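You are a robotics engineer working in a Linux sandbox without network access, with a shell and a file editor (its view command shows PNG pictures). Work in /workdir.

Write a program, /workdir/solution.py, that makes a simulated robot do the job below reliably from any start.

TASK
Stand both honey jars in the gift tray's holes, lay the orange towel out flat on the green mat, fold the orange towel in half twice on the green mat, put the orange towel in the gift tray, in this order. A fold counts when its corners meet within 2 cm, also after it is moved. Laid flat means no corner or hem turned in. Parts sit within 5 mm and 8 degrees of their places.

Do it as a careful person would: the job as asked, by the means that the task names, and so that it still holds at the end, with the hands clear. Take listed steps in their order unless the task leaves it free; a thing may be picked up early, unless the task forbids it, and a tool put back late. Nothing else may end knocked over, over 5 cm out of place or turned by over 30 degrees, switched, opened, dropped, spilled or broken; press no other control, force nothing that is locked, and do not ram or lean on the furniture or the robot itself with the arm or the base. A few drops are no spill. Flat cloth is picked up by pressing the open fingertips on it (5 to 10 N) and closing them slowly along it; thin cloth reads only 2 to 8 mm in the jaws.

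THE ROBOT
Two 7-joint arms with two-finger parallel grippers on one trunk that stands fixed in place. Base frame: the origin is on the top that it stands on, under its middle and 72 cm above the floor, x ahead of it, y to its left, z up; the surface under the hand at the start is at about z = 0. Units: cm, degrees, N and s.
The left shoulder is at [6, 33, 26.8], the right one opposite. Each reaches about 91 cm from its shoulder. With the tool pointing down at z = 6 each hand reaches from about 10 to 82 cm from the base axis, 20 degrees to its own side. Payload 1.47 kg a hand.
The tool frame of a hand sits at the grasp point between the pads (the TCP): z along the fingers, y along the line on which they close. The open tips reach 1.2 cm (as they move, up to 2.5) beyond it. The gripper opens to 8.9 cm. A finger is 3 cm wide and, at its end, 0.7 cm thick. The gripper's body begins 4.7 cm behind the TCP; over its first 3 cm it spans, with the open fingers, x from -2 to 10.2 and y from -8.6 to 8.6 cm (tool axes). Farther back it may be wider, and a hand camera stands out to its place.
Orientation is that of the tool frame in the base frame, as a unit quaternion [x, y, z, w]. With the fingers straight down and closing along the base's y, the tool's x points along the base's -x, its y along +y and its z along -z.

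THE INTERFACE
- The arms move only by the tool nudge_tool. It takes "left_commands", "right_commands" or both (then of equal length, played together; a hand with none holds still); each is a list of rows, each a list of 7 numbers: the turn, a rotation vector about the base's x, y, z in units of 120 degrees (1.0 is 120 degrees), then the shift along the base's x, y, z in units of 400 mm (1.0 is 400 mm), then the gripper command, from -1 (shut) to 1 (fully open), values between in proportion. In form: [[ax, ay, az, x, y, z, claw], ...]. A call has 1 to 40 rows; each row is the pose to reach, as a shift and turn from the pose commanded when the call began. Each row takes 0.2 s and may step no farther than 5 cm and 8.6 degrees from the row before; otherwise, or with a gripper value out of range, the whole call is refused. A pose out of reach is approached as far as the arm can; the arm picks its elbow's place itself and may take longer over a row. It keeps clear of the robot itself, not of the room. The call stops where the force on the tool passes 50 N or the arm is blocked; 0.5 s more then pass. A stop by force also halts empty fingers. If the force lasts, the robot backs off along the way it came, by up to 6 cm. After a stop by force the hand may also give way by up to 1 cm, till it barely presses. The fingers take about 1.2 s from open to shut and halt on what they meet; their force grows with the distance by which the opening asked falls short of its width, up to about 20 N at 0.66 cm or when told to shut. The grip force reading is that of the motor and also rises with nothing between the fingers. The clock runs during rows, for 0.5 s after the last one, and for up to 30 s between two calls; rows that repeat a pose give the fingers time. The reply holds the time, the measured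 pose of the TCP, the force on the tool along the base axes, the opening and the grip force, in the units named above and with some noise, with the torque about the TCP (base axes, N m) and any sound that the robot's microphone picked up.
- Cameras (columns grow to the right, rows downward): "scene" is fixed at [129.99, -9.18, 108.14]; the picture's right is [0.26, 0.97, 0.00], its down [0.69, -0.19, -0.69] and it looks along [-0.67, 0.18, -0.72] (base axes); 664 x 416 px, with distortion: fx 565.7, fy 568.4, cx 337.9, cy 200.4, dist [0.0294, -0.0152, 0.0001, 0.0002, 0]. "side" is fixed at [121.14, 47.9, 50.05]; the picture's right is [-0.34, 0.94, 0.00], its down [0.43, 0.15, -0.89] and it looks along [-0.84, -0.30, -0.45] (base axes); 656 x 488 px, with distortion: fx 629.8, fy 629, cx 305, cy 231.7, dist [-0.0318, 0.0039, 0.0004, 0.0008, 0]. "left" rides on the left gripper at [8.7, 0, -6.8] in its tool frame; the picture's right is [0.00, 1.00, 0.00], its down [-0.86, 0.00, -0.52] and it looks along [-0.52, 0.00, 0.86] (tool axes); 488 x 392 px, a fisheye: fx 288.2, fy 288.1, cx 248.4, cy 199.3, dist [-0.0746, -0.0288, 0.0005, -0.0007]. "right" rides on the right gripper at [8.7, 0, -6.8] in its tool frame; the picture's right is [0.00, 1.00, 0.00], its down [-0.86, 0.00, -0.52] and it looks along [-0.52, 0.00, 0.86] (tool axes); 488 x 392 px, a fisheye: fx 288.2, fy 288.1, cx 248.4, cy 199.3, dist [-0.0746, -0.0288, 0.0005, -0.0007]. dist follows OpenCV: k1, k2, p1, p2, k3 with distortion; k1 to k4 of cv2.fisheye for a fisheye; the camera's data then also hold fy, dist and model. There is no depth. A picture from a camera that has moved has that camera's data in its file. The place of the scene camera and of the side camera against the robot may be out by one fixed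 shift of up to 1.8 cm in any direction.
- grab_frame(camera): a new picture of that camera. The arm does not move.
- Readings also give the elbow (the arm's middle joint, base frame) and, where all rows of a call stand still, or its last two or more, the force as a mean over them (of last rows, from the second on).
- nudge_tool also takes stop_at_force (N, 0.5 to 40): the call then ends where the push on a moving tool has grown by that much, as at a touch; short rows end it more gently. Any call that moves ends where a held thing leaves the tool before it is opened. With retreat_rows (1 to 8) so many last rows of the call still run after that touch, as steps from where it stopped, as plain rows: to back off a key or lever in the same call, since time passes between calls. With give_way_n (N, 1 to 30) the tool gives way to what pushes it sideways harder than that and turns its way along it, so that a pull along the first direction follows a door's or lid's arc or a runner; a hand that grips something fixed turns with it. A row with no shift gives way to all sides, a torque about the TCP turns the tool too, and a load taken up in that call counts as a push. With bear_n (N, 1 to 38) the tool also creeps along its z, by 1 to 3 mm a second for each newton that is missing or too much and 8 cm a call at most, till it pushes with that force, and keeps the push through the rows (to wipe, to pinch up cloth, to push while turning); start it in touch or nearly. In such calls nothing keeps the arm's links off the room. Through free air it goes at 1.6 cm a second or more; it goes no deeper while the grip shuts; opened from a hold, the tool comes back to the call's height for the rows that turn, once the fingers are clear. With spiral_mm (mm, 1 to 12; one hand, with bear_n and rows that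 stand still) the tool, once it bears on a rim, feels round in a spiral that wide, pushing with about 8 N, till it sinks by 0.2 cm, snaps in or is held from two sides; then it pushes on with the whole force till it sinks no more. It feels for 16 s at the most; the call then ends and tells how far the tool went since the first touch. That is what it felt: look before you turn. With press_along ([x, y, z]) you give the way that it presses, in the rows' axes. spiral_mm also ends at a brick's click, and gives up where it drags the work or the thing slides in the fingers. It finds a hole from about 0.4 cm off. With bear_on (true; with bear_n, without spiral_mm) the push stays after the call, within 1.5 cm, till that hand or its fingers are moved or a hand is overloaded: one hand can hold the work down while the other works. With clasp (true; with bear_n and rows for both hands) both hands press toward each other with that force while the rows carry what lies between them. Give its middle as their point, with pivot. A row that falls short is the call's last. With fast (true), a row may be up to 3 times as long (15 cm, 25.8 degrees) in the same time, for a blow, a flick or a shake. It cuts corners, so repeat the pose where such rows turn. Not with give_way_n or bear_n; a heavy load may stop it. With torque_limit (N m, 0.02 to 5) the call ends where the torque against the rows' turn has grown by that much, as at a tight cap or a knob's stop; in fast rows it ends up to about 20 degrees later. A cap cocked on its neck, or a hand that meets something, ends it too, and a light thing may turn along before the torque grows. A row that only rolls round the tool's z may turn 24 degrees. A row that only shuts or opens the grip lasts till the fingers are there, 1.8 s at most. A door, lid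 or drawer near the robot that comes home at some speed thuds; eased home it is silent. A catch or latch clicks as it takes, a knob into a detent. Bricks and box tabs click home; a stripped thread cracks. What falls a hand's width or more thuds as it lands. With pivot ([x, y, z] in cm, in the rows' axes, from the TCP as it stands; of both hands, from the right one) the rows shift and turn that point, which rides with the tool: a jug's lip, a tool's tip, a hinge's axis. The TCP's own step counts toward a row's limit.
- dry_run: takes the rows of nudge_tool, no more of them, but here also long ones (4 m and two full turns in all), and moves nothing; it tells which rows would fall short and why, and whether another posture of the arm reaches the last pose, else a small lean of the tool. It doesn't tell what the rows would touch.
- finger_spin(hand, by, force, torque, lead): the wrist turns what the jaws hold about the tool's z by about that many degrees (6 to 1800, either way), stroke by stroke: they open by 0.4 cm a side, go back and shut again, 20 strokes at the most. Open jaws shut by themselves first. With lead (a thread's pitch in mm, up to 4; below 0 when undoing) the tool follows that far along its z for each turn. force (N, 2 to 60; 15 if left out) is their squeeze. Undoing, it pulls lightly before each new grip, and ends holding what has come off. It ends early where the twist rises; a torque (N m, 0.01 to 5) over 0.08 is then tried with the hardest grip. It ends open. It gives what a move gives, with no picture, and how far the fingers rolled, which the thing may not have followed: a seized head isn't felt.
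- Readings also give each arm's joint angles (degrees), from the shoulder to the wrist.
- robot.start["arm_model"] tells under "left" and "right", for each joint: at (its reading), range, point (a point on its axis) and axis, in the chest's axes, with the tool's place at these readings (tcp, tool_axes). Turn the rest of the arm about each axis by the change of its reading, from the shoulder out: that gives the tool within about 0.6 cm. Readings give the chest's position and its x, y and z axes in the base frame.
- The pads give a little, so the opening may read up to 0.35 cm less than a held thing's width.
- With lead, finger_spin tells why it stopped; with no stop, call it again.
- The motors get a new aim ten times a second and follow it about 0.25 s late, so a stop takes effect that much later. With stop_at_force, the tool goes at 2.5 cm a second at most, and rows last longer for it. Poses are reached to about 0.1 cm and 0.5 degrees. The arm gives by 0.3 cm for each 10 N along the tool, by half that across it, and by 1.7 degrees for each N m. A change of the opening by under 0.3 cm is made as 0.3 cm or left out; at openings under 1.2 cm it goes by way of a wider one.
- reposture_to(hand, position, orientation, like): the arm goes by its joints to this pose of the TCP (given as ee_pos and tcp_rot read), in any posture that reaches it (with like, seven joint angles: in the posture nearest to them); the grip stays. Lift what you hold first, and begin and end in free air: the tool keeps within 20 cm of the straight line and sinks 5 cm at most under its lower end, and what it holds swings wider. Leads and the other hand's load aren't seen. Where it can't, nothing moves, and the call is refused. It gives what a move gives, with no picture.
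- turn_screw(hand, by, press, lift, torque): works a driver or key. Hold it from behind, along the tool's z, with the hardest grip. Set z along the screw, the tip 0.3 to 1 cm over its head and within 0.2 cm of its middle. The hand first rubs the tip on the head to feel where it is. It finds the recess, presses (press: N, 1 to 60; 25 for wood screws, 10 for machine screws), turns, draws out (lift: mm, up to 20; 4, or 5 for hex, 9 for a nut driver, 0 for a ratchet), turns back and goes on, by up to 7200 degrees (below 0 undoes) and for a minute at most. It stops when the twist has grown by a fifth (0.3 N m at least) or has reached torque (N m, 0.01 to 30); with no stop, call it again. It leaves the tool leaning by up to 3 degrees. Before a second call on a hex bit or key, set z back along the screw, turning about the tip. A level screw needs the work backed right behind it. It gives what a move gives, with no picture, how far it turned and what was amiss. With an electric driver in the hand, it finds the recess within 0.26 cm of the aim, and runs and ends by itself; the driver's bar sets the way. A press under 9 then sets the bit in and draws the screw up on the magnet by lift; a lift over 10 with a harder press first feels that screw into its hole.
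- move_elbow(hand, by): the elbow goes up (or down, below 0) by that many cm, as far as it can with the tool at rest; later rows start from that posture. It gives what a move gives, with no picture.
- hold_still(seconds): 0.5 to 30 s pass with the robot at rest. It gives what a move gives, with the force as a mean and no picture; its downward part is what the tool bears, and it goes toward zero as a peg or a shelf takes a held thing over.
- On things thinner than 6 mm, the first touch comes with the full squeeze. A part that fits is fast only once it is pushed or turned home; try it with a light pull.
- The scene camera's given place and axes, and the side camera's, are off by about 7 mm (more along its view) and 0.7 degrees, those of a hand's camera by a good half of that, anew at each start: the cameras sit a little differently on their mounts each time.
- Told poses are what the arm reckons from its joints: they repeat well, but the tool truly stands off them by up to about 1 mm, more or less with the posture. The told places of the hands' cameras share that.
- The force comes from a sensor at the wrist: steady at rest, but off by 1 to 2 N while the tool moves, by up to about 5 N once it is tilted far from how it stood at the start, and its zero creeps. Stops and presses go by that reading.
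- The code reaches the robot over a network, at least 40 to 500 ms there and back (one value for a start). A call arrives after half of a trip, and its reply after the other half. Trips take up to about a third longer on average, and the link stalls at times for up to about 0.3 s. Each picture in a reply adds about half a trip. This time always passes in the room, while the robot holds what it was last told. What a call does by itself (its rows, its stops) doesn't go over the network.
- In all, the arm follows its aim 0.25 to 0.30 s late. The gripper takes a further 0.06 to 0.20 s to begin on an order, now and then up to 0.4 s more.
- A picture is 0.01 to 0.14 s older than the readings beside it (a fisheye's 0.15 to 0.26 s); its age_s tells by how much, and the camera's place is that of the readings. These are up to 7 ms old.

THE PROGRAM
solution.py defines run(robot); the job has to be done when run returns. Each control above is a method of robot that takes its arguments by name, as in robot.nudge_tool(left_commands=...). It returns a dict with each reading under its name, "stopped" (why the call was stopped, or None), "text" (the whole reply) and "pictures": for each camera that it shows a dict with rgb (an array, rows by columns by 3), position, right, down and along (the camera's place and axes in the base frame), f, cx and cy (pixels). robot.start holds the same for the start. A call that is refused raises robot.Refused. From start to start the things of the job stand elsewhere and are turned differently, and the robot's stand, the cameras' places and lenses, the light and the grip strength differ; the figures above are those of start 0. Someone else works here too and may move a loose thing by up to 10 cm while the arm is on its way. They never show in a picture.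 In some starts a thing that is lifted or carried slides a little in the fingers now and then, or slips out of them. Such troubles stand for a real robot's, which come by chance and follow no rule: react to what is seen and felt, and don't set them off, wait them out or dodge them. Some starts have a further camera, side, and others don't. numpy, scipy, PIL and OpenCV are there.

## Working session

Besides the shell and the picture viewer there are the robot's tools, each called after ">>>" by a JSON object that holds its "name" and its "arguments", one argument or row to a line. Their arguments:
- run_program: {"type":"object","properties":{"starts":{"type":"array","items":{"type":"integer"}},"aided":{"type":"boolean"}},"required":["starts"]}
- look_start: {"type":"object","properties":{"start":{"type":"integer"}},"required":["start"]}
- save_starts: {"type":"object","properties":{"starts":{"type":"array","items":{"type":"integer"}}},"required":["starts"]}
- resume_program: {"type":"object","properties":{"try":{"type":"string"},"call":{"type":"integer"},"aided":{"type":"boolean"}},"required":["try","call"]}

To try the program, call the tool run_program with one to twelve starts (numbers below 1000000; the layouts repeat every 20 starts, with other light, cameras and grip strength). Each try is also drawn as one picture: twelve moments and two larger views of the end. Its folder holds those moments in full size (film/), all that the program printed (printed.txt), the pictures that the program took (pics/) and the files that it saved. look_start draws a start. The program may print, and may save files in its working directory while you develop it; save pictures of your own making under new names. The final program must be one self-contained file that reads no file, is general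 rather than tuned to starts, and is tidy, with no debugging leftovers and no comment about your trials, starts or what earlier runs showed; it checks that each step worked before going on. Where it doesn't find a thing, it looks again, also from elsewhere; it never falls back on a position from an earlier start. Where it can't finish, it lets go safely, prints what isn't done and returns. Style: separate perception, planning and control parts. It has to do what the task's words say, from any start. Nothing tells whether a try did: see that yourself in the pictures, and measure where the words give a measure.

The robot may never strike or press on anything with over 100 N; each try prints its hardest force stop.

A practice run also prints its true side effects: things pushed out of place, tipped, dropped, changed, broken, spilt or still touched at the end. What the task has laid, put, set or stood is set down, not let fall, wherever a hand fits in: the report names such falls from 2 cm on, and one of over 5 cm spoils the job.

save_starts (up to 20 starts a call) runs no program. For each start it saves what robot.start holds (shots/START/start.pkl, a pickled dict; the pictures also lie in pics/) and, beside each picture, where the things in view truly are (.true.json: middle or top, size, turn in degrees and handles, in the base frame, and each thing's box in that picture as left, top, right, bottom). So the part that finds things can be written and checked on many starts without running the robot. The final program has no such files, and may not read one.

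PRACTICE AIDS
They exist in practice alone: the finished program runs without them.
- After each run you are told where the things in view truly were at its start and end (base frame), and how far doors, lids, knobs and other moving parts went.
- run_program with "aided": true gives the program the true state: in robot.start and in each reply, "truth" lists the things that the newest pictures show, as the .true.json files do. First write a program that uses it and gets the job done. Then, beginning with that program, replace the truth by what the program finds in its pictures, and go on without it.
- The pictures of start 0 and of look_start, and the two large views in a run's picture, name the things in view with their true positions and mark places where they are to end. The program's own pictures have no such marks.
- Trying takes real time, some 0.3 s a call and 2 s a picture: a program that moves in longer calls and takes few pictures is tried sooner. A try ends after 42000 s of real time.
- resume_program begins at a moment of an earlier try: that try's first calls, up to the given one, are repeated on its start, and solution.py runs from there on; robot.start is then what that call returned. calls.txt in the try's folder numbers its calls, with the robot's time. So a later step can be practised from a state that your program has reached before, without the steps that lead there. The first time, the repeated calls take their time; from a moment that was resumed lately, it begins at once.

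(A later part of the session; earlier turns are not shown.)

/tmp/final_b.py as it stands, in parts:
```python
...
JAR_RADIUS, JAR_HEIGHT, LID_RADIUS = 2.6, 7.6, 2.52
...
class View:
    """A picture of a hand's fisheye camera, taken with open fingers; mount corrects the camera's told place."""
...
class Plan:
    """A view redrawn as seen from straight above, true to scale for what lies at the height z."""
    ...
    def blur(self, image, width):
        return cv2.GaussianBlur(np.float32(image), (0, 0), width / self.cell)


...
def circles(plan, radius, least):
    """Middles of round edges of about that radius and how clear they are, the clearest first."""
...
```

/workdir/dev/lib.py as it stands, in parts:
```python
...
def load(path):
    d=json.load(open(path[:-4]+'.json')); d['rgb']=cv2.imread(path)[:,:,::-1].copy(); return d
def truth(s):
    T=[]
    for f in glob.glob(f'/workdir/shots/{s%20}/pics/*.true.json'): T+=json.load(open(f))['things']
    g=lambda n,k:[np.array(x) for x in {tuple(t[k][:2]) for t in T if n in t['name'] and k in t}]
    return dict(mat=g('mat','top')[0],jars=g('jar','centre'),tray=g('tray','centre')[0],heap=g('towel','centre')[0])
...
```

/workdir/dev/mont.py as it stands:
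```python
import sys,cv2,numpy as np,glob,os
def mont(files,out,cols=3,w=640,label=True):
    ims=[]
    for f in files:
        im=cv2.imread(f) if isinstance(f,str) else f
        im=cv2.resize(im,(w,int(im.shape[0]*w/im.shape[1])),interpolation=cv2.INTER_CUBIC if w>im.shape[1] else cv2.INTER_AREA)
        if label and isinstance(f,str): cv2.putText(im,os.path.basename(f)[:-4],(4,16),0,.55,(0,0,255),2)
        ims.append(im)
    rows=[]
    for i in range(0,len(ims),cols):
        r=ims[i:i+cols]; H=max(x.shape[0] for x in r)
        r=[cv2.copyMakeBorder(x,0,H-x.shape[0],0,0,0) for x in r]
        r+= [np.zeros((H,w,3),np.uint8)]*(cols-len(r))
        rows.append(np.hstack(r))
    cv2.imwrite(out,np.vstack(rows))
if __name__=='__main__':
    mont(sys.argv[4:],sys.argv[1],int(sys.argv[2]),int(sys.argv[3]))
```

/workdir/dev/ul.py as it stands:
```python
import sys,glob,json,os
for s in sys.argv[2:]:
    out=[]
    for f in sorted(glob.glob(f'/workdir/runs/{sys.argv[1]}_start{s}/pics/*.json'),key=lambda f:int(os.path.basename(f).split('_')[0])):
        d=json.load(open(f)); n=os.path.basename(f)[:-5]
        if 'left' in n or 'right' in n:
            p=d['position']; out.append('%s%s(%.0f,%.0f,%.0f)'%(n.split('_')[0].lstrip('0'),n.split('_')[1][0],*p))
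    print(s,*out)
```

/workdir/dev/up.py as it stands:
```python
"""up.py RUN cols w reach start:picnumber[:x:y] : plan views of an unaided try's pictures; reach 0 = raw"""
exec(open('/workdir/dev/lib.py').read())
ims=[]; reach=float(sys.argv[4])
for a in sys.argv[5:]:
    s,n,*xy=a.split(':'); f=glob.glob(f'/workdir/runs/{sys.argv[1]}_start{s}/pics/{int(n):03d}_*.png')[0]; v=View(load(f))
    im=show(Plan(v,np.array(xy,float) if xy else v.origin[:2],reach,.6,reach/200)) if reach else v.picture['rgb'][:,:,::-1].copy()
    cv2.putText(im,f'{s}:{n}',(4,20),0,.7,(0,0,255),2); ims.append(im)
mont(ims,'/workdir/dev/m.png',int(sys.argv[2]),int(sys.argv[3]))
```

```bash
cd /workdir; sed -n 1,175p src/c_planning.py
```

```text
# ----------------------------------------------------------------- planning

def pose(xy, z, yaw=180., lean=(0., 0.), gap=0.):
    """A hand's pose. At yaw 180 its camera is on the far side; lean is where and how far the fingers point."""
    return np.array([xy[0], xy[1], z, yaw, lean[0], lean[1], gap], float)


def changed(old, xy=None, z=None, yaw=None, lean=None, gap=None, shift=(0., 0., 0.)):
    new = old.copy()
    for part, value in ((slice(0, 2), xy), (2, z), (3, yaw), (slice(4, 6), lean), (6, gap)):
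        if value is not None:
            new[part] = value
    new[:3] += shift
    return new


def raised(old, by):
    return changed(old, shift=(0., 0., by))


def orientation(p):
    lean = Rotation.from_rotvec([p[5], -p[4], 0], degrees=True)
    return lean * Rotation.from_euler('z', p[3], degrees=True) * Rotation.from_quat([0, 1, 0, 0])


def pose_of(xyz, turned, yaw, gap):
    """The pose of a hand at that place and in that orientation; of its yaws, the one nearest to the given one."""
    fingers = turned.apply([0, 0, 1])
    lean = unit(fingers[:2]) * np.degrees(np.arccos(np.clip(-fingers[2], -1, 1)))
    upright = Rotation.from_rotvec([-lean[1], lean[0], 0], degrees=True) * turned
    return pose(xyz, xyz[2], nearest_turn(bearing(upright.apply([-1, 0, 0])), yaw, 360.), lean, gap)


def other_than(hand):
    return HANDS[hand == 'left']


def nearest_hand(xy):
    return min(HANDS, key=lambda hand: np.linalg.norm(xy - SHOULDER[hand]))


def easy_yaw(hand, xy):
    """The yaw at which the wrist is in the middle of its range."""
    return bearing(xy - SHOULDER[hand]) + 180.


def lean_to_reach(hand, xy):
    """Close to its shoulder or to the trunk a hand has to point its fingers toward them."""
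    inward = SHOULDER[hand] - xy
    return (unit(inward) * np.interp(np.linalg.norm(inward), [11., 14., 22.], [36., 22., 0.])
            - unit(xy) * np.interp(np.linalg.norm(xy), [8., 15.], [20., 0.]))


def wrists_have_room(station):
    wrists = {hand: (p[:3] - orientation(p).apply([0, 0, WRIST_TO_TOOL]))[:2] for hand, p in station.items()}
    return all(np.linalg.norm(wrist - SHOULDER[hand]) > 21.5 and np.linalg.norm(wrist) > 14.5
               for hand, wrist in wrists.items())


def level_lean(hand, xy, yaw, lean):
    """The least further lean that reaches the place and lifts neither fingertip over the other, if there is one."""
    leans = (pitch * heading(yaw) for pitch in sorted(range(-27, 28, 3), key=abs))
    return next((more for more in leans if wrists_have_room({hand: pose(xy, 0., yaw, lean + more)})), lean_to_reach(hand, xy))


def fingertips(hand, xy, height=0., yaw=180., gap=0., lean=(0., 0.)):
    """The pose that has the fingertips at that height over xy."""
    xy, pressing = np.asarray(xy), gap > 2. and height < 1.
    p = pose(xy, height, yaw, lean + (level_lean(hand, xy, yaw, lean) if pressing else lean_to_reach(hand, xy)), gap)
    length = np.interp(gap, [4., 5., 6., 7., 8., FULL_GAP], [2.5, 2.4, 2.25, 2., 1.65, 1.2])
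    p[:3] -= orientation(p).apply([0, 0, length])
    return raised(p, np.abs(orientation(p).as_matrix()[2, :2]) @ [1.2, .7])


def watching(xy, height, yaw=180., pitch=13.):
    """The pose that has the camera at that height over xy; at a pitch of 31 it looks straight down."""
    p = pose(xy, height, yaw, -pitch * heading(yaw), FULL_GAP)
    p[:3] -= orientation(p).apply(CAMERA_IN_TOOL)
    return p


def parked(hand):
    return pose(SHOULDER[hand] * [1, 1.55] + [25, 0], 28., gap=FULL_GAP)


def way_round(hand, start, goal, height, parts=5):
    """Up to the height, in an arc round the shoulder, and down to the goal."""
    def polar(p):
        out = p[:2] - SHOULDER[hand]
        lean = complex(*p[4:6]) / complex(*heading(p[3]))
        return np.array([np.linalg.norm(out), bearing(out), max(p[2], height), p[3], lean.real, lean.imag])

    way = [changed(start, z=max(start[2], height))]
    for radius, azimuth, z, yaw, ahead, aside in np.linspace(polar(start), polar(goal), parts + 1)[1:]:
        lean = ahead * heading(yaw) + aside * heading(yaw + 90)
        way.append(pose(SHOULDER[hand] + radius * heading(azimuth), z, yaw, lean, goal[6]))
    return way + [goal]


def jar_walls(jars):
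    return np.array([[*(jar + JAR_RADIUS * heading(angle)), z]
                     for jar in jars for angle in range(0, 360, 20) for z in (4., 6., 8.1)]).reshape(-1, 3)


def compartment_of(tray):
    return Rectangle(tray.place(*COMPARTMENT), nearest_turn(tray.turn, 0.), COMPARTMENT_SIZE)


def tray_rims(tray):
    return np.concatenate([np.linspace([*a, TRAY_RIM], [*b, TRAY_RIM], 40)
                           for corners in (tray.corners(), compartment_of(tray).corners())
                           for a, b in zip(corners, np.roll(corners, 1, 0))])


def clearance(grip, obstacles):
    """The room between the open gripper at that pose and those points."""
    points = (obstacles - grip[:3]) @ orientation(grip).as_matrix()
    boxes = (([-1.5, -4.6, 0.], [1.5, 4.6, 2.5]), ([-1.5, -6., -2.], [1.5, 6., 0.]),
             ([-2., -8.6, -4.7], [2., 8.6, -2.]), ([-2., -8.6, -12.], [12., 8.6, -4.7]))
    return min(np.linalg.norm(points - np.clip(points, low, high), axis=1).min(initial=2.) for low, high in boxes)


def jar_grips(hand, jar, hole, others):
    """Pairs of poses, for taking the jar and for setting it in the hole, that keep it upright; the best first."""
    def choices(place, z, pitch):
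        needed = lean_to_reach(hand, place)
        for off in range(-90, 91, 15):
            yaw = easy_yaw(hand, place) + off
            grip = pose(place, z, yaw, pitch * heading(yaw), JAR_GAP)
            room = clearance(grip, jar_walls(others))
            if room > .4 and grip[4:6] @ unit(needed) >= np.linalg.norm(needed) - 2:
                yield abs(off) / 30 - 2 * room, grip

    pairs = [(pitch / 5 + cost + more, take, put) for pitch in (0., 12., 20., 26., 32.)
             for cost, take in choices(jar, JAR_GRIP, pitch)
             for more, put in choices(hole, JAR_GRIP + TRAY_FLOOR, pitch)]
    return [pair[1:] for pair in sorted(pairs, key=lambda pair: pair[0])]


def rightings(hand, middle, axis, spot, obstacles):
    """Pairs of poses for taking a fallen jar and for holding it over the spot, turned by up to 90 degrees toward upright."""
    tilt, easy = np.degrees(np.arccos(axis[2])), easy_yaw(hand, middle[:2])
    turn, needed = tilt if tilt < 80 else 90. if tilt < 105 else tilt - 90., lean_to_reach(hand, middle[:2])
    lids = [bearing(axis)] if 15 < tilt < 165 else easy + np.array([180., 135., 225., 90., 270.])
    for side, lid, depth in product((1, -1), lids, (1., 1.9)):
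        yaw = nearest_turn(lid + 90. + 90. * side, easy, 360.)
        pitch = np.clip(needed @ heading(yaw), side * turn - 70., side * turn + 45.)
        take = pose(middle[:2], middle[2], yaw, needed + (pitch - needed @ heading(yaw)) * heading(yaw), JAR_GAP)
        take[:3] += (.3 + axis[2]) * axis - orientation(take).apply([0, 0, depth])
        if abs(yaw - easy) < 150. and clearance(take, obstacles) > .15:
            pitch -= side * turn
            yaw = easy_yaw(hand, spot) - 90. * (pitch < -15.)
            yield take, pose(spot, 9., yaw, pitch * heading(yaw))


def freeing(hand, middle, axis, spot, obstacles):
    """Poses between which the fingers, astride a lying jar, slide it into the open."""
    offsets = middle[:2] - obstacles[:, :2]
    distances = np.linalg.norm(offsets, axis=1)
    shift = 3.5 * unit(unit(distances ** -4) @ offsets) if distances.min() < 8. else 6. * unit(spot - middle[:2])
    yaw = nearest_turn(bearing(axis), easy_yaw(hand, middle[:2]))
    return [fingertips(hand, xy, middle[2] + .75 * JAR_RADIUS, yaw, 3.5) for xy in (middle[:2], middle[:2] + shift)]


def distance_to_way(way, xy):
    points = np.concatenate([np.linspace(a[:2], b[:2], 8) for a, b in zip(way, way[1:])])
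    return np.linalg.norm(points - xy, axis=1).min()


def both_hands(middle, span, height, line=-90., yaw=180., lean=(0., 0.), gap=0.):
    """Poses for both hands, span apart; line is the bearing from the left fingertips to the right ones."""
    half = heading(line) * span / 2
    return {hand: fingertips(hand, middle + side * half, height, yaw, gap, lean) for hand, side in zip(HANDS, (-1, 1))}
```

```bash
cd /workdir; python3 dev/ul.py 161 528 | head -c 2500; echo; python3 dev/up.py 161 3 488 0 528:27 528:30 528:33 528:35 528:56 528:24 2>&1 | tail -3; cat dev/lib.py; sed -n 76,116p src/b_perception.py; sed -n 176,262p src/b_perception.py
```

```text
528 l(42,43,36) r(30,-5,39) 5l(40,12,46) 8l(35,4,42) 11l(35,11,46) 14l(35,22,40) 17r(35,3,42) 19r(35,3,42) 22l(39,48,44) 24l(31,62,25) 27l(37,25,40) 30l(44,29,26) 33l(35,21,28) 35l(44,29,28) 38l(36,38,28) 56l(35,-4,28) 58l(47,-3,28) 61l(46,9,28) 78l(34,-4,28) 81l(47,-3,28) 83l(46,9,28) 98l(35,-4,28) 100l(47,-3,28) 102l(46,9,28) 117l(35,-4,28) 119l(47,-3,28) 121l(46,9,28) 134l(39,48,44) 136l(30,41,28) 138l(32,53,28) 140l(19,55,28) 147l(33,53,25) 149l(22,63,25) 152l(31,62,25) 154l(37,24,40) 156l(29,-6,28) 159l(41,-7,28) 161l(42,6,28) 175l(34,-4,28) 177l(47,-3,28) 179l(46,9,28) 194l(35,-4,28) 196l(47,-3,28) 198l(46,9,28) 211l(35,-4,28) 213l(47,-3,28) 216l(46,9,28) 229l(34,-4,28) 231l(47,-3,28) 233l(46,9,28) 246l(35,-4,28) 248l(47,-3,28) 250l(46,9,28) 267l(39,48,44) 269l(30,41,28) 272l(32,53,28) 274l(20,55,28) 280l(33,53,25) 282l(22,63,25) 285l(31,62,25) 287l(37,25,40) 289l(35,-6,28) 291l(47,-5,28) 293l(47,7,28) 306l(35,-4,28) 308l(47,-3,28) 310l(46,9,28) 323l(35,-4,28) 325l(47,-3,28) 327l(46,9,28) 340l(35,-4,28) 342l(47,-3,28) 344l(46,9,28) 357l(35,-4,28) 359l(47,-3,28) 361l(46,9,28) 374l(35,-4,28) 376l(47,-3,28) 378l(46,9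,28) 395l(39,48,44) 397l(30,41,28) 399l(32,53,28) 401l(19,55,28) 407l(33,53,25) 410l(22,63,25) 412l(31,62,25) 414l(37,25,40) 416l(35,-3,28) 418l(47,-2,28) 420l(46,10,28) 433l(35,-4,28) 435l(47,-3,28) 437l(46,9,28) 449l(35,-4,28) 451l(47,-3,28) 454l(46,9,28) 466l(35,-4,28) 468l(47,-3,28) 470l(46,9,28) 483l(35,-4,28) 485l(47,-3,28) 487l(46,9,28) 499l(35,-4,28) 502l(47,-3,28) 504l(46,9,28) 520l(39,48,44) 522l(30,41,28) 524l(32,53,28) 526l(20,55,28) 533l(33,53,25) 535l(22,63,25) 537l(31,61,25) 539l(37,25,40) 541l(35,-3,28) 543l(47,-2,28) 545l(46,10,28) 558l(35,-4,28) 560l(47,-3,28) 562l(46,9,28) 574l(35,-4,28) 576l(47,-3,28) 578l(46,9,28) 591l(35,-4,28) 593l(47,-3,28) 595l(46,9,28) 607l(35,-4,28) 609l(47,-3,28) 611l(46,9,28) 624l(35,-4,28) 626l(47,-3,28) 628l(46,9,28) 644l(39,48,44) 646l(30,41,28) 649l(31,53,28) 651l(19,55,28) 657l(33,53,25) 659l(22,63,25) 661l(30,62,25) 663l(37,25,40) 665l(35,-4,28) 667l(47,-3,28) 669l(46,10,28) 682l(34,-4,28) 684l(47,-3,28) 686l(46,9,28) 698l(35,-4,28) 700l(47,-3,28) 702l(46,9,28) 714l(35,-4,28) 717l(47,-3,28) 719l(46,9,28) 731l(35,-4,28) 733l(47,-3,28) 735l(46,9,28) 747l(35,-4,28) 749l(47,-3,28) 751l(46,9,28) 768l(39,48,44) 770l(30,41,28) 772l(32,54,28) 774l(19,55,28) 780l(34,53,25) 782l(22,63,25) 784l(31,62,25) 786l(37,25,40) 788l(35,-4,28) 790l(47,-3,28) 792l(46,10,28) 805l(34,-4,28) 807l(47,-3,28) 809l(46,
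import glob,json,sys,os,time
for f in ('a_head','b_perception','c_planning','d_control'):
    if os.path.exists(f'/workdir/src/{f}.py'): exec(open(f'/workdir/src/{f}.py').read())
sys.path.insert(0,'/workdir/dev')
from mont import mont
def load(path):
    d=json.load(open(path[:-4]+'.json')); d['rgb']=cv2.imread(path)[:,:,::-1].copy(); return d
def truth(s):
    T=[]
    for f in glob.glob(f'/workdir/shots/{s%20}/pics/*.true.json'): T+=json.load(open(f))['things']
    g=lambda n,k:[np.array(x) for x in {tuple(t[k][:2]) for t in T if n in t['name'] and k in t}]
    return dict(mat=g('mat','top')[0],jars=g('jar','centre'),tray=g('tray','centre')[0],heap=g('towel','centre')[0])
def show(plan): 
    im=np.uint8(np.clip(plan.rgb,0,255))[:,:,::-1].copy(); im[~plan.seen]//=3; return im
def px(plan,xy): return tuple(np.round((np.array(xy)-plan.first)/plan.cell).astype(int).tolist())
np.set_printoptions(precision=2,suppress=True,linewidth=200)

import pickle
def kept(n):
    n=n[:-4] if n[-4:] in('.jpg','.pkl') else n
    d=pickle.load(open(n+'.pkl','rb')); d['cam']['rgb']=cv2.imread(n+'.jpg')[:,:,::-1].copy()
    d['view']=View(d['cam'],d['mounts'][d['hand']]); d['mat']=Rectangle(**d['mat']); d['tray']=d['tray'] and Rectangle(**d['tray'])
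    d['C']=next((np.array(t['own_corners']) for t in d['truth'] if 'towel' in t['name']),None); return d
def kept_at(run,s,t): return kept(max(f for f in glob.glob(f'/workdir/keep/{run}_start{s}/*.jpg') if float(os.path.basename(f)[:-4])<=t+1.))
def ray(v,p):
    d=(np.array(p,float)-v.centre)/v.focus; off=np.linalg.norm(d); A=np.linspace(0,1.2,240); return unit(np.r_[d/off*np.tan(np.interp(off,v.bend(A),A)),1.]@v.axes)
def tri(*vp):
    M=[np.eye(3)-np.outer(ray(v,p),ray(v,p)) for v,p in vp]; x=np.linalg.solve(sum(M),sum(m@v.origin for m,(v,p) in zip(M,vp))); return x,np.linalg.norm(M[0]@(x-vp[0][0].origin))

class Plan:
    """A view redrawn as seen from straight above, true to scale for what lies at the height z."""

    def __init__(self, view, middle, reach, z=0., cell=.15):
        steps = np.arange(-reach, reach, cell)
        self.cell, self.z, self.first = cell, z, np.asarray(middle) - reach
        self.xy = np.stack(np.meshgrid(steps, steps), -1) + middle
        pixels = view.pixels(np.dstack([self.xy, np.full(self.xy.shape[:2], z)]))
        self.seen = view.shows(pixels)
        self.rgb = cv2.remap(np.float32(view.picture['rgb']), np.float32(pixels), None, cv2.INTER_LINEAR)

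    def disc(self, width):
        return cv2.getStructuringElement(cv2.MORPH_ELLIPSE, (int(width / self.cell) | 1,) * 2)

    def morph(self, mask, how, width):
        return cv2.morphologyEx(np.uint8(mask), how, self.disc(width)) > 0

    def blur(self, image, width):
        return cv2.GaussianBlur(np.float32(image), (0, 0), width / self.cell)


def largest_outline(mask):
    outlines = cv2.findContours(np.uint8(mask), cv2.RETR_EXTERNAL, cv2.CHAIN_APPROX_NONE)[0]
    return max(outlines, key=cv2.contourArea)[:, 0].astype(float) if outlines else np.zeros((0, 2))


def is_green(rgb, white=1.03):
    """white is the ratio of green to red that white things have in this light."""
    red, green, blue = np.moveaxis(np.float32(rgb), -1, 0)
    return (green > 1.2 * white * red + 3) & (green > 1.02 * blue + 2)


def warmth(rgb):
    """Near 0 for white and grey, about 0.25 for pale wood, over 0.5 for orange and gold."""
    return (rgb[..., 0] - rgb[..., 2]) / (rgb[..., 0] + rgb[..., 2] + 10.)


def is_orange(rgb, least=ORANGE):
    return (warmth(rgb) > least) & (rgb[..., 0] > 1.25 * rgb[..., 1])

def edge_directions(plan):
    """For each cell twice the direction of its edge, as a complex number of size 1 where the edge is clear."""
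    shades = np.log(plan.blur(plan.rgb, plan.cell) + 8)
    slope = cv2.Sobel(shades, cv2.CV_32F, 1, 0) + 1j * cv2.Sobel(shades, cv2.CV_32F, 0, 1)
    edges = (slope ** 2).sum(-1)
    return edges / (np.abs(edges) + .05) * plan.seen


def ring(radius, middle=(0., 0.)):
    """A drawing of a circle: its points and their normals as complex numbers."""
    spokes = np.exp(2j * np.pi * np.arange(0, 1, .01 / radius))
    return complex(*middle) + radius * spokes, spokes


def frame(size, middle=(0., 0.)):
    corners = Rectangle(np.array(middle), 0., np.array(size)).corners() @ [1, 1j]
    sides = [np.linspace(a, b, int(8 * abs(b - a))) for a, b in zip(corners, np.roll(corners, -1))]
    return np.concatenate(sides), np.concatenate([np.full(len(s), 1j * np.exp(1j * np.angle(s[1] - s[0]))) for s in sides])


def match(plan, edges, points, normals):
    """How well a drawing fits the edges at each cell, from -1 to 1."""
    half = int(np.abs(np.r_[points.real, points.imag]).max() / plan.cell) + 4
    stencil = np.zeros((2 * half + 1,) * 2, complex)
    cells = np.int32(np.round([points.imag / plan.cell, points.real / plan.cell])) + half
    np.add.at(stencil, tuple(cells), normals ** 2 / len(points))
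    return sum(cv2.filter2D(np.float32(part(edges)), -1, plan.blur(part(stencil), .9 * plan.cell),
                            borderType=cv2.BORDER_CONSTANT) for part in (np.real, np.imag))


def best_fit(plan, fit, step):
    """The highest score that fit(turn) gives to any cell, with its place and turn."""
    def best_of(turns):
        scores = ((fit(turn), turn) for turn in turns)
        score, turn = max(scores, key=lambda pair: pair[0].max())
        return score.max(), plan.xy[np.unravel_index(score.argmax(), score.shape)], turn

    return best_of(best_of(range(-180, 180, step))[2] + step * np.linspace(-.6, .6, 11))


def circles(plan, radius, least):
    """Middles of round edges of about that radius and how clear they are, the clearest first."""
    edges = edge_directions(plan)
    score = np.max([match(plan, edges, *ring(radius + more)) for more in (-.12, 0., .12)], axis=0)
    peaks = np.argwhere((score > least) & (score >= cv2.dilate(score, plan.disc(4 * radius))))
    found = []
    for row, column in sorted(peaks, key=lambda peak: -score[tuple(peak)]):
        top = np.s_[max(row - 3, 0):row + 4, max(column - 3, 0):column + 4]
        weight = np.maximum(score[top] - .85 * score[row, column], 0)
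        found.append((np.tensordot(weight, plan.xy[top], 2) / weight.sum(), score[row, column]))
    return found


def find_tray(view):
    """The tray by its rim and its holes, which lie at its own minus x end; None if it isn't seen well."""
    plan = Plan(view, view.origin[:2], 45., TRAY_RIM - .3, .35)
    edges = edge_directions(plan)
    parts = [frame(TRAY_SIZE)] + [ring(HOLE_RADIUS, hole) for hole in HOLES]
    points, normals = (np.concatenate(part) for part in zip(*parts))

    def fit(turn):
        spin = np.exp(1j * np.radians(turn))
        return match(plan, edges, points * spin, normals * spin)

    score, middle, turn = best_fit(plan, fit, 4)
    tray = Rectangle(middle, turn, TRAY_SIZE)
    wooden = np.mean(warmth(plan.rgb[plan.seen & (tray.outside(plan.xy) < 0)]) > .03) > .7
    return tray if score > .5 and wooden else None


def find_compartment(view, rough):
    """The tray's compartment by the edges of its floor and of its rim, from close above."""
    spin, score = np.exp(1j * np.radians(rough.turn)), 0.
    for z, wall in ((TRAY_FLOOR, 0.), (TRAY_RIM, 0.), (TRAY_RIM, .8)):
        plan = Plan(view, rough.middle, 20., z)
        score += match(plan, edge_directions(plan), *(part * spin for part in frame(COMPARTMENT_SIZE + 2 * wall))) / 3
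    if score.max() < .45:
        raise Setback('the tray is not where it was')
    return replace(rough, middle=plan.xy[np.unravel_index(score.argmax(), score.shape)])


def find_hole(view, near):
    found = circles(Plan(view, near, 5., HOLE_RIM, .1), HOLE_RADIUS, .52)
    return next((hole for hole, _ in found if np.linalg.norm(hole - near) < 1.2), None)


def find_lids(view, near, reach, z=JAR_HEIGHT):
```

```bash
cd /workdir; sed -n 175,310p src/c_planning.py; cat src/d_control.py
```

```text
    return {hand: fingertips(hand, middle + side * half, height, yaw, gap, lean) for hand, side in zip(HANDS, (-1, 1))}


def in_turn(*stations):
    """Joins poses for several hands into a way for each."""
    return {hand: [station[hand] for station in stations] for hand in stations[0]}


def tip_pinch(hand, tip, inward, boldness):
    """The pose, push and gathering gap for pinching a corner.

    Boldness 0 takes only the top one of several layers; from 1 on the pinch gets wider and bears more on the outer finger.
    """
    gap, inset, lean = ((3.1, .8, 1.), (4.4, .3, 1.), (5.2, .9, 6.), (6., 1.1, 3.))[boldness]
    at = tip + (gap / 2 + inset) * inward
    yaw = nearest_turn(bearing(inward) + 90., (easy_yaw(hand, at) + 180) / 2)
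    return {hand: fingertips(hand, at, 0., yaw, gap, lean * inward)}, *((7., 1.3) if boldness else (4.5, .9))


def laying_down(start, end, span, hanging):
    """Stations that trail cloth from both hands, from start toward end.

    The way sinks at 45 degrees, but less steeply while the cloth touches down, so that its hem is drawn out.
    """
    length, along, drop = np.linalg.norm(end - start), unit(end - start), hanging + 1.2
    spare = max(length - drop, 3.)
    for part in np.linspace(0, 1, 9):
        done = min(part * drop + spare * np.interp(part, [0, .25, 1], [0, .6, 1]), length)
        yield both_hands(start + along * done, span, hanging + 2. - part * drop)


def combing(sheet, span, brink, crease, most_roll):
    """Stations that take a sheet, lifted by its middle line, to lie doubled with its crease at that place.

    The halves are turned to face the robot, hung over the table's edge and drawn back across it, which keeps
    them straight and together. The hands roll toward the halves, so that the outer one isn't drawn shorter.
    """
    hanging, y = sheet.size[1] / 2, crease[1]

    def across(x, height, roll):
        return both_hands(np.array([x, y]), span, height, yaw=90., lean=(roll, 0.))

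    roll = next((roll for roll in range(most_roll, 0, -5) if wrists_have_room(across(crease[0], 1., roll))), 0)
    turning = np.linspace([*sheet.middle, sheet.turn], [min(brink - 8., 46.), y, -90.], 7)
    return [*(both_hands(np.array(xy), span, hanging + 1.5, line, line + 180.) for *xy, line in turning),
            *[across(brink + 3., hanging + 1.5, most_roll + 10.)] * 3, across(brink + 3., .57 * hanging, most_roll + 10.),
            across(brink - .77 * hanging, .57 * hanging, roll + 10.), across(crease[0], 1., roll)]


def squaring(sheet, by):
    """Stations that draw a flat sheet out along one diagonal, so that its skew changes by that many degrees."""
    diagonal = np.array([24. * np.sign(by), -34.]) @ sheet.axes()
    span, line = np.linalg.norm(diagonal), bearing(diagonal)
    return [both_hands(sheet.middle, span + more, 0., line, line + 270.) for more in (0., .85 * abs(by) + .3)]


def unbending(hand, sheet, corner, depth=4.8):
    """A way on which one finger stays while the other works a corner to and fro, which takes the crease out of it."""
    inward = -unit(np.sign(sheet.local(corner)) @ sheet.axes())
    yaw = nearest_turn(bearing(inward) + 90., 180.)
    return [fingertips(hand, corner + (depth - gap / 2) * inward, .3, yaw, gap) for gap in depth - np.array([2.7, .4, 1.5, 0.])]


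def pressing_out(hand, packet, height):
    """Ways on which one finger holds the packet while the other strokes its hem away from the spine."""
    def astride(behind_spine, gap):
        spot = packet.place(2. - packet.size[0] / 2, packet.size[1] / 2 - behind_spine - gap / 2)
        return fingertips(hand, spot, height, nearest_turn(packet.turn, 135.), gap)

    return [(astride(1.4, 4.5), astride(1.4, 7.5)), (astride(5.3, 3.), astride(5.3, 8.))]


def peering(packet):
    """The pose from which a camera looks low across the packet at its open corner."""
    return watching(packet.corners()[0] + 20. * heading(packet.turn + 45.), 10.5, packet.turn + 225., -20.)


def raising_spine(packet):
    """The right hand's poses for pinching a pleat into the packet's closed corner and for holding that up."""
    spot, outward = packet.place(*(packet.size / 2 - [4.2, 1.3])), heading(packet.turn + 90.)
    return [fingertips('right', spot, height, packet.turn + 90., gap, pitch * outward)
            for height, gap, pitch in ((.3, 6.8, 15.), (8.5, 0., 40.))]


def clamping_spine(packet, pleat):
    """The left hand's way to have the spine between its fingers, where that slopes down from the raised pleat."""
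    frame = Rotation.from_euler('z', packet.turn, degrees=True)
    turned = frame * Rotation.align_vectors([(.69, -.24, .68), (.1, -.9, -.42)], [(1, 0, 0), (0, 0, 1)])[0]
    middle = pleat + frame.apply([-3.3, 2.3, -2.7])
    return [pose_of(middle + turned.apply([0., 0., depth]), turned, packet.turn + 135., 6.) for depth in (-8., .5)]


def over_the_rim(held, compartment):
    """The low way on which a packet, held by its spine at that place, is drawn into the compartment from its side.

    Its closed end droops more than the other, so the hand tilts that end up and draws it out as it touches down.
    """
    def station(xy, height, tilt, roll):
        return fingertips('left', xy, height, compartment.turn + 182., lean=np.array([tilt, -roll]) @ compartment.axes())

    return [station(held + [1., 3.], 5., 14., 40.)] + [
        station(compartment.place(x, y), *rest)
        for x, y, *rest in ((0., -19.6, 5., 12., 35.), (0., -13.6, 9., 13., 38.), (.3, -7.6, 10., 16., 45.),
                            (.8, -2.6, 8., 14., 45.), (1.1, 2., 5., 12., 40.), (-.2, 4.4, 1.8, 18., 27.))]


def laying_lane(mat, brink):
    """The start and end of the way on which the towel is laid; on a short table it starts between the arms."""
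    end = np.array([brink + 2.5, mat.middle[1] - 1.])
    if end[0] - TOWEL_WIDTH < 23.:
        return np.array([11., 1.]), np.array([end[0], 3.])
    return np.array([max(end[0] - TOWEL_WIDTH - 9., 19.), end[1]]), end


def spreading_place(mat):
    """Where the towel is to lie flat: far out on the mat, and a little askew if it has to pass the robot's foot."""
    far, right = min(mat.corners()[:, 0].max() - 3.7, 56.), mat.corners()[:, 1].min() + 3.
    foot = SHOULDER['left'][0] + FOOT_RADIUS
    if far - TOWEL_WIDTH > foot:
        return Rectangle(TOWEL_SIZE / 2 + [far - TOWEL_WIDTH, right], 0., TOWEL_SIZE)
    return Rectangle(TOWEL_SIZE / 2 + [foot - 1.3, right], -5., TOWEL_SIZE)


def dragging_spots(cloth, sheet, place):
    """For each hand the spot of the sheet by which it draws it to its place, as near to the leading hem as can be."""
    spots = ((-6., 17.), (-12.5, -14.)) if place.turn else ((-12.5, 16.), (-12.5, -16.))
    return {hand: next(((x + more, y) for more in (0., 1.5, 3.) if cloth.covers(sheet.place(x + more, y))), None)
            for hand, (x, y) in zip(HANDS, spots)}


def regripping_place(sheet, brink):
    """Where the spread towel has to lie for both hands to reach its near corners."""
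    return Rectangle(np.array([min(brink - 24.5, 28.) + TOWEL_WIDTH / 2, min(sheet.middle[1], 13.5)]), 0., TOWEL_SIZE)


# ------------------------------------------------------------------ control

class Arms:
    """Moves the two hands along straight lines between poses and keeps the newest readings."""

    def __init__(self, robot):
        self.robot = robot
        self.readings = dict(robot.start)
        self.aim = {}
        for hand in HANDS:
            self.aim[hand] = pose((0, 0), 0, gap=FULL_GAP)
            self.adopt_measured(hand)

    def at(self, hand):
        return np.array(self.readings[hand + '_ee_pos'], float)

    def turned(self, hand):
        return Rotation.from_quat(self.readings[hand + '_tcp_rot'])

    def tips(self, hand):
        return self.at(hand) + self.turned(hand).apply([0, 0, 2.5])

    def span(self):
        return np.linalg.norm(self.tips('left') - self.tips('right'))

    def width(self, hand):
        return self.readings[hand + '_grip_width']

    def call(self, control, **arguments):
        try:
            reply = getattr(self.robot, control)(**arguments)
        except self.robot.Refused as refusal:
            raise Setback(f'{control} was refused: {refusal}')
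        self.readings.update(reply)
        return reply

    def measured(self, hand):
        return pose_of(self.at(hand), self.turned(hand), self.aim[hand][3], self.aim[hand][6])

    def adopt_measured(self, hand):
        self.aim[hand] = self.measured(hand)

    def commands(self, paths):
        rows = {}
        for hand, poses in paths.items():
            back = self.turned(hand).inv()
            rows[hand + '_commands'] = [
                [*((orientation(p) * back).as_rotvec(degrees=True) / 120).tolist(),
                 *((p[:3] - self.at(hand)) / 40).tolist(),
                 float(np.clip(2 * p[6] / FULL_GAP - 1, -1, 1))] for p in poses]
        return rows

    def interpolate(self, ways, step, turn):
        """Cuts the ways, lists of poses of equal length for each hand, into rows that keep in step."""
        paths = {hand: [] for hand in ways}
        last = {hand: self.measured(hand) for hand in ways}
        for stops in zip(*ways.values()):
            stops = dict(zip(ways, stops))
            legs = [stops[hand] - last[hand] for hand in ways]
            count = int(np.ceil(max(max(np.linalg.norm(d[:3]) / step, (abs(d[3]) + np.linalg.norm(d[4:6])) / turn, 1)
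                                    for d in legs)))
            for hand, d in zip(ways, legs):
                paths[hand] += [last[hand] + d * k / count for k in range(1, count + 1)]
            last = stops
        return paths

    def follow(self, ways, step=4.5, turn=7., **options):
        """Moves through the ways and returns why the move was stopped, or None."""
        paths = self.interpolate(ways, step, turn)
        count = len(next(iter(paths.values())))
        for first in range(0, count, 40):
            part = {hand: poses[first:first + 40] for hand, poses in paths.items()}
            stopped = self.call('nudge_tool', **self.commands(part), **options)['stopped']
            for hand, poses in part.items():
                self.aim[hand] = poses[-1].copy()
            if stopped or 'bear_n' in options or any(self.is_off(hand) for hand in part):
                for hand in part:
                    self.adopt_measured(hand)
                return stopped or (None if 'bear_n' in options else 'fell short')
        return None

    def is_off(self, hand):
        twist = (orientation(self.aim[hand]) * self.turned(hand).inv()).magnitude()
        return np.linalg.norm(self.aim[hand][:3] - self.at(hand)) > 1.5 or np.degrees(twist) > 3

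    def can_follow(self, ways):
        return 'fall short' not in self.robot.dry_run(**self.commands(self.interpolate(ways, 60., 60.)))['text']

    def reposture(self, hand, goal):
        """Goes to the pose with the elbow straight up and the wrist in the middle of its range."""
        azimuth, mirror = bearing(goal[:2] - SHOULDER[hand]), np.sign(SHOULDER[hand][1])
        like = [-mirror * azimuth, -15., 0., 110., 0., 75., mirror * (goal[3] - azimuth - 180.)]
        self.call('reposture_to', hand=hand, position=goal[:3].tolist(),
                  orientation=orientation(goal).as_quat().tolist(), like=np.array(like).tolist())
        self.aim[hand] = changed(goal, gap=self.aim[hand][6])
        self.adopt_measured(hand)

    def contortion(self, hand):
        """How awkwardly the arm stands: over 1 with the elbow far out to one side or the wrist flipped over."""
        wrist = self.at(hand) - self.turned(hand).apply([0, 0, WRIST_TO_TOOL])
        aside = (self.readings[hand + '_elbow'][:2] - SHOULDER[hand]) @ normal(unit(wrist[:2] - SHOULDER[hand]))
        return max(abs(aside) / 24., abs(self.readings[hand + '_joint angles'][4]) / 125.)


class Hands(Arms):
    """What the hands can do with jars and cloth. A skill that doesn't work raises Setback."""

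    def move(self, ways, **options):
        stopped = self.follow(ways, **options)
        if stopped:
            raise Setback(stopped)

    def is_in_the_way(self, hand, way, room):
        return distance_to_way([self.aim[other_than(hand)], *way], self.at(hand)[:2]) < room

    def travel(self, goals, height=16.):
        """Takes empty hands to their goals over everything that stands on the table; an idle hand makes room."""
        def ways():
            return {hand: way_round(hand, self.aim[hand], goal, height) + [goal] for hand, goal in goals.items()}

        for other in set(HANDS) - set(goals):
            if self.aim[other][6] > 2. and self.is_in_the_way(other, *ways().values(), 27.):
                self.rest([other])
            elif self.is_in_the_way(other, *ways().values(), 13.):
                raise Setback('the hands are in the way of each other')
        if max(map(self.contortion, goals)) > 1. or self.follow(ways()):
            self.rest(list(goals))
            self.move(ways())

    def raise_elbows(self, hands):
        for hand in hands:
            if self.contortion(hand) > .25:
                with suppress(Setback):
                    self.call('move_elbow', hand=hand, by=15.)

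    def rest(self, hands):
        """Takes empty hands aside and there, well apart, brings their arms out of any awkward posture."""
        offset = (self.at('left') - self.at('right'))[:2]
        if np.linalg.norm(offset) < 21.:
            self.follow({hand: [changed(self.aim[hand], shift=(*apart * unit(offset), 0.))]
                         for hand, apart in zip(HANDS, (3., -6.))}, step=.5, stop_at_force=12.)
        if self.follow({hand: way_round(hand, self.aim[hand], parked(hand), 18.) for hand in hands}):
            for hand in sorted(hands, key=lambda hand: np.linalg.norm(self.at(hand) - parked(hand)[:3])) * 2:
                out = self.at(hand)[:2] - SHOULDER[hand]
                xy = SHOULDER[hand] + unit(out) * np.clip(np.linalg.norm(out), 28., 34.)
                self.follow({hand: [changed(self.aim[hand], z=max(self.at(hand)[2], 14.))]})
                self.follow({hand: [changed(self.aim[hand], xy=xy, z=24.)]})
                self.follow({hand: way_round(hand, self.aim[hand], parked(hand), 18.)})
        for hand in hands:
            if self.at(hand)[2] > 18. and self.span() > 42.:
                with suppress(Setback):
                    self.reposture(hand, parked(hand))

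    def picture(self, hand, goal, **others):
        self.travel({hand: goal, **others})
        return self.snapshot(hand)

    def snapshot(self, hand):
        return self.call('grab_frame', camera=hand)['pictures'][hand]

    def set_gap(self, hands, gap):
        self.follow({hand: [changed(self.aim[hand], gap=gap)] * 2 for hand in hands})

    def lower(self, hand, goal, force):
        """Goes to the goal unless the hand touches something first, and tells whether it did."""
        return self.follow({hand: [goal]}, step=.5, stop_at_force=force) is not None

    def rise(self, hands, by=6.):
        up = {hand: [raised(self.aim[hand], by)] for hand in hands}
        if self.follow(up, step=by / 3):
            self.move(up, step=by / 3)

    def let_go(self, hands, gap=4.):
        self.set_gap(hands, gap)
        with suppress(Setback):
            self.rise(hands)

    def take_jar(self, hand, grip):
        self.travel({hand: raised(grip, 5.3)}, 12.)
        if self.lower(hand, grip, 5.):
            raise Setback('the fingers met something beside the jar')
        self.set_gap([hand], 0.)
        if abs(self.width(hand) - 2 * JAR_RADIUS) > .5:
            raise Setback('the jar is not in the fingers')

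    def seat_jar(self, hand, seated):
        """Lowers the held jar into a hole, feeling for it if the jar lands on the rim."""
        self.lower(hand, raised(seated, -.6), 4.)
        if 1.4 < self.at(hand)[2] - seated[2] < 2.8:
            self.follow({hand: [self.aim[hand]] * 3}, bear_n=8., spiral_mm=5., press_along=[0, 0, -1])
        if self.at(hand)[2] > seated[2] + 1.6:
            raise Setback('the jar did not go into the hole')

    def reach_down(self, poses):
        self.travel({hand: raised(p, 5.) for hand, p in poses.items()}, 12.)
        self.raise_elbows(poses)
        self.touch_down(poses)

    def touch_down(self, poses):
        self.follow({hand: [raised(p, .45)] for hand, p in poses.items()}, step=.5, stop_at_force=15.)
        if any(np.linalg.norm(self.at(hand) - p[:3]) > 1.8 for hand, p in poses.items()):
            raise Setback('the fingers do not get down to the cloth')

    def bear(self, ways, force, **options):
        """Lets the fingertips' push on the cloth build up, and keeps it along the ways."""
        self.follow({hand: [self.aim[hand]] * 8 + way for hand, way in ways.items()},
                    step=.8, turn=5., bear_n=force, press_along=[0, 0, -1], **options)

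    def pinch(self, grips, force=7., gathered=1.3):
        self.reach_down(grips)
        self.gather(grips, gathered, force)

    def gather(self, hands, gathered, force):
        """Presses the open fingertips on the cloth, gathers a ridge between them, shuts on it and lifts it a little."""
        self.bear({hand: [changed(self.aim[hand], gap=gap) for gap in np.linspace(self.aim[hand][6], gathered, 7)]
                   for hand in hands}, force)
        self.set_gap(hands, 0.)
        self.rise(hands, 2.)
        self.check_held(hands)

    def pin(self, hand):
        """Holds the cloth under the fingertips down till that hand is moved again."""
        self.bear({hand: []}, 6., bear_on=True)

    def stroke(self, ways, force=4.):
        """Bears on the cloth under the fingertips, takes it along the ways and lifts off."""
        self.bear({hand: [raised(p, .45) for p in way] for hand, way in ways.items()}, force)
        self.rise(ways)

    def rub(self, ways, force=4.):
        """Reaches down to the first pose of each way and strokes slowly through the others."""
        self.reach_down({hand: way[0] for hand, way in ways.items()})
        self.stroke({hand: [p for a, b in zip(way, way[1:]) for p in np.linspace(a, b, 8)] for hand, way in ways.items()}, force)

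    def holds(self, hand):
        return self.aim[hand][6] < .5 and self.width(hand) > .85 * ONE_LAYER

    def check_held(self, hands):
        if not all(self.holds(hand) for hand in hands):
            raise Setback('the fingers are empty')

    def put_back(self, hands):
        """Lowers the hands till they or what they hold touch down, and lets go."""
        self.follow({hand: [changed(self.aim[hand], z=3.1)] for hand in hands}, step=1., stop_at_force=4.)
        self.let_go(hands, max(4., *(self.width(hand) + 2.2 for hand in hands)))

    def carry(self, ways, step=3.):
        self.move(ways, step=step)
        self.check_held(ways)

    def stretch(self, middle, height, widest):
        """Draws the hands apart till the cloth between them is taut, or to the widest, and returns their distance."""
        self.follow(in_turn(both_hands(middle, widest, height)), step=.25, stop_at_force=2.5)
        self.check_held(HANDS)
        return self.span() - .2

    def shake(self, middle, span, height):
        """Shakes the cloth that hangs from both hands, so that a flap that lies over its upper edge falls."""
        stations = [both_hands(middle, span - 4., height + up) for up in (7., -7.) * 5 + (0.,) * 3]
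        self.carry(in_turn(stations[-1]))
        self.move(in_turn(*stations), step=14.9, turn=25., fast=True)
```

View /workdir/dev/m.png

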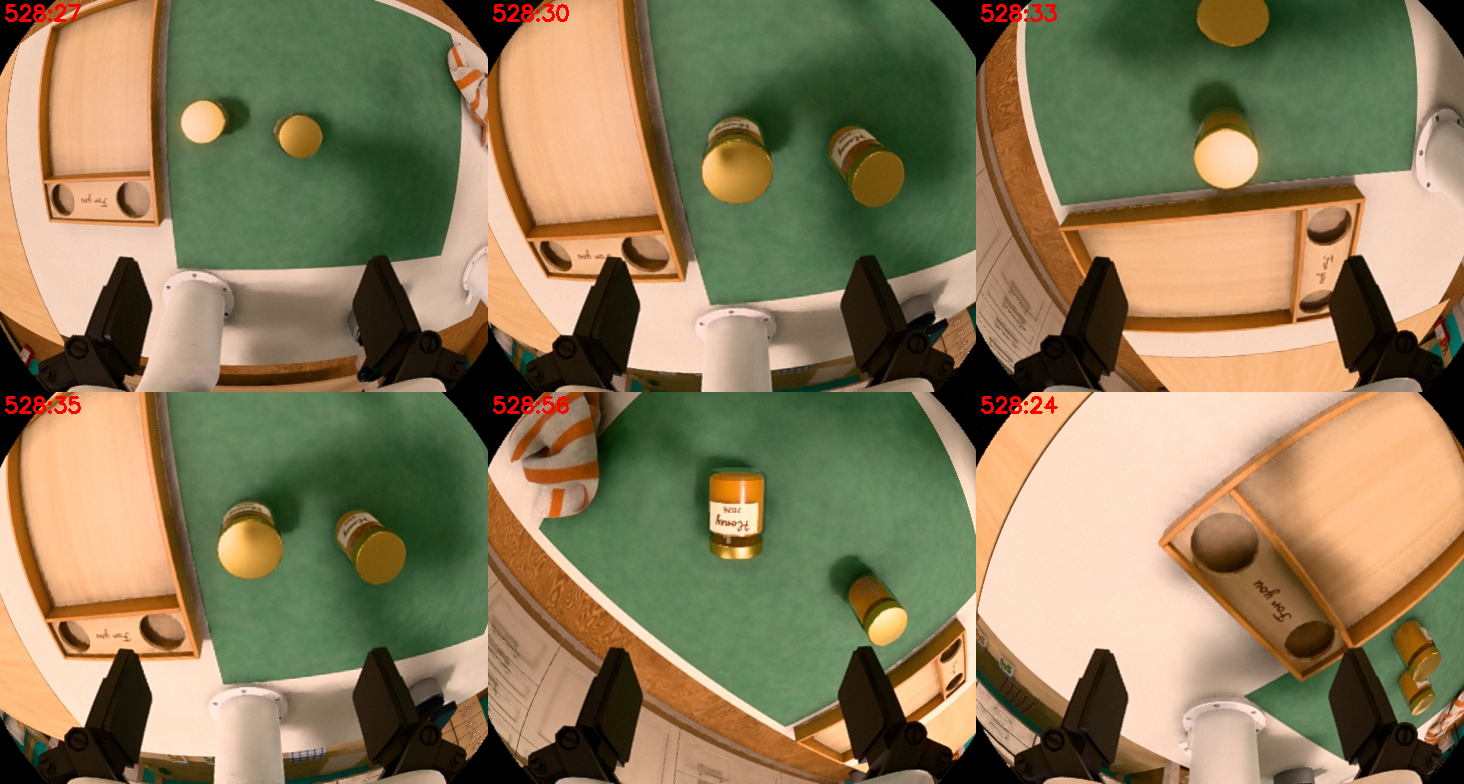

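```bash
cd /workdir; cat > dev/t58.py <<'E'
exec(open('/workdir/dev/lib.py').read())
def lids(view,near,reach,z=JAR_HEIGHT):
    plan = Plan(view, near, reach, z, .1 if reach < 16 else .15)
    for middle, clarity in circles(plan, LID_RADIUS, .35):
        red, green, blue = plan.blur(plan.rgb, .15)[np.linalg.norm(plan.xy - middle, axis=-1) < .8 * LID_RADIUS].T + 1
        y, r = np.median(green / blue), np.median(red / green)
        print('   ',middle,'clar %.2f yel %.2f red %.2f std %.3f need %.2f'%(clarity,y,r,np.std(red/green),np.interp(y / r ** 1.5, [1., 1.2, 1.65], [.78, .66, .42])),np.median(red),np.median(green),np.median(blue))
for n in (27,30,33,35,38,56,58,61,154):
    v=View(load(glob.glob(f'/workdir/runs/161_start528/pics/{n:03d}_*.png')[0])); print(n); lids(v,v.origin[:2],32. if n in(27,154) else 15.9)
print(truth(528))
E
python3 dev/t58.py; nproc
```

```text
27
    [35.52 29.82] clar 0.97 yel 1.26 red 1.22 std 0.042 need 0.78 253.70178 208.36418 165.03236
    [33.88 18.72] clar 0.95 yel 2.95 red 1.41 std 0.025 need 0.42 164.48224 116.5694 39.447937
    [26.39 51.39] clar 0.85 yel 1.41 red 1.38 std 0.255 need 0.78 152.6682 110.66072 78.410965
    [26.42 39.01] clar 0.82 yel 1.30 red 1.34 std 0.160 need 0.78 188.1436 140.83678 108.65672
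    [47.16 -6.13] clar 0.36 yel 1.19 red 1.22 std 0.181 need 0.78 186.19406 147.75693 123.67917
30
    [33.85 18.54] clar 0.94 yel 6.31 red 1.42 std 0.008 need 0.42 115.2014 81.042076 12.848972
    [35.53 29.61] clar 0.93 yel 2.62 red 1.39 std 0.029 need 0.44 180.22626 130.05415 49.603867
33
    [35.42 29.58] clar 0.97 yel 1.22 red 1.19 std 0.040 need 0.78 255.578 215.23604 175.84341
    [33.68 18.6 ] clar 0.64 yel 5.06 red 1.45 std 0.071 need 0.42 128.6929 88.69329 17.270203
35
    [33.88 18.5 ] clar 0.94 yel 6.14 red 1.43 std 0.007 need 0.42 122.930534 85.87074 13.982367
    [35.57 29.59] clar 0.93 yel 2.34 red 1.37 std 0.071 need 0.52 214.24802 156.0143 66.700775
    [28.7 38.3] clar 0.38 yel 1.40 red 1.38 std 0.127 need 0.78 194.09653 140.44066 100.340675
38
    [35.54 29.71] clar 0.94 yel 3.47 red 1.42 std 0.015 need 0.42 153.64185 108.33034 31.180965
    [27.16 40.5 ] clar 0.79 yel 1.35 red 1.36 std 0.165 need 0.78 190.91307 140.74617 104.57759
    [34.   23.24] clar 0.52 yel 2.52 red 1.25 std 0.332 need 0.42 85.44682 60.9143 22.759869
56
    [37.9  -0.78] clar 0.67 yel 1.49 red 1.27 std 0.289 need 0.75 232.02156 162.81085 110.704155
    [34.42 10.64] clar 0.49 yel 2.64 red 0.56 std 0.314 need 0.42 35.285248 59.09033 22.275383
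    [ 47.33 -10.73] clar 0.46 yel 1.41 red 1.24 std 0.452 need 0.77 165.6284 114.045494 80.580414
58
    [39.89 -0.62] clar 0.67 yel 1.32 red 1.30 std 0.248 need 0.78 223.18073 162.3429 121.598434
    [37.68 10.92] clar 0.45 yel 2.88 red 0.57 std 0.412 need 0.42 34.235527 56.32602 17.93017
61
    [33.87 18.78] clar 0.96 yel 1.94 red 1.34 std 0.056 need 0.63 246.31555 183.4513 94.52217
    [40.99  2.6 ] clar 0.63 yel 2.00 red 1.31 std 0.241 need 0.59 169.77986 119.52221 53.394505
154
    [33.91 18.73] clar 0.94 yel 3.06 red 1.42 std 0.031 need 0.42 163.6566 115.73607 37.65451
    [35.22 -0.9 ] clar 0.87 yel 3.66 red 1.42 std 0.028 need 0.42 136.71219 96.41094 26.322784
    [26.39 51.42] clar 0.79 yel 1.40 red 1.38 std 0.294 need 0.78 156.44107 114.01982 81.19942
    [26.5  38.96] clar 0.77 yel 1.29 red 1.34 std 0.150 need 0.78 194.57587 145.86386 112.49538
    [47.14 -6.08] clar 0.37 yel 1.19 red 1.22 std 0.185 need 0.78 189.94495 151.62701 127.94566
{'mat': array([35. , 10.5]), 'jars': [array([35.5, 29.6]), array([33.8, 18.6])], 'tray': array([39., 48.]), 'heap': array([ 44.5, -22. ])}
2
```

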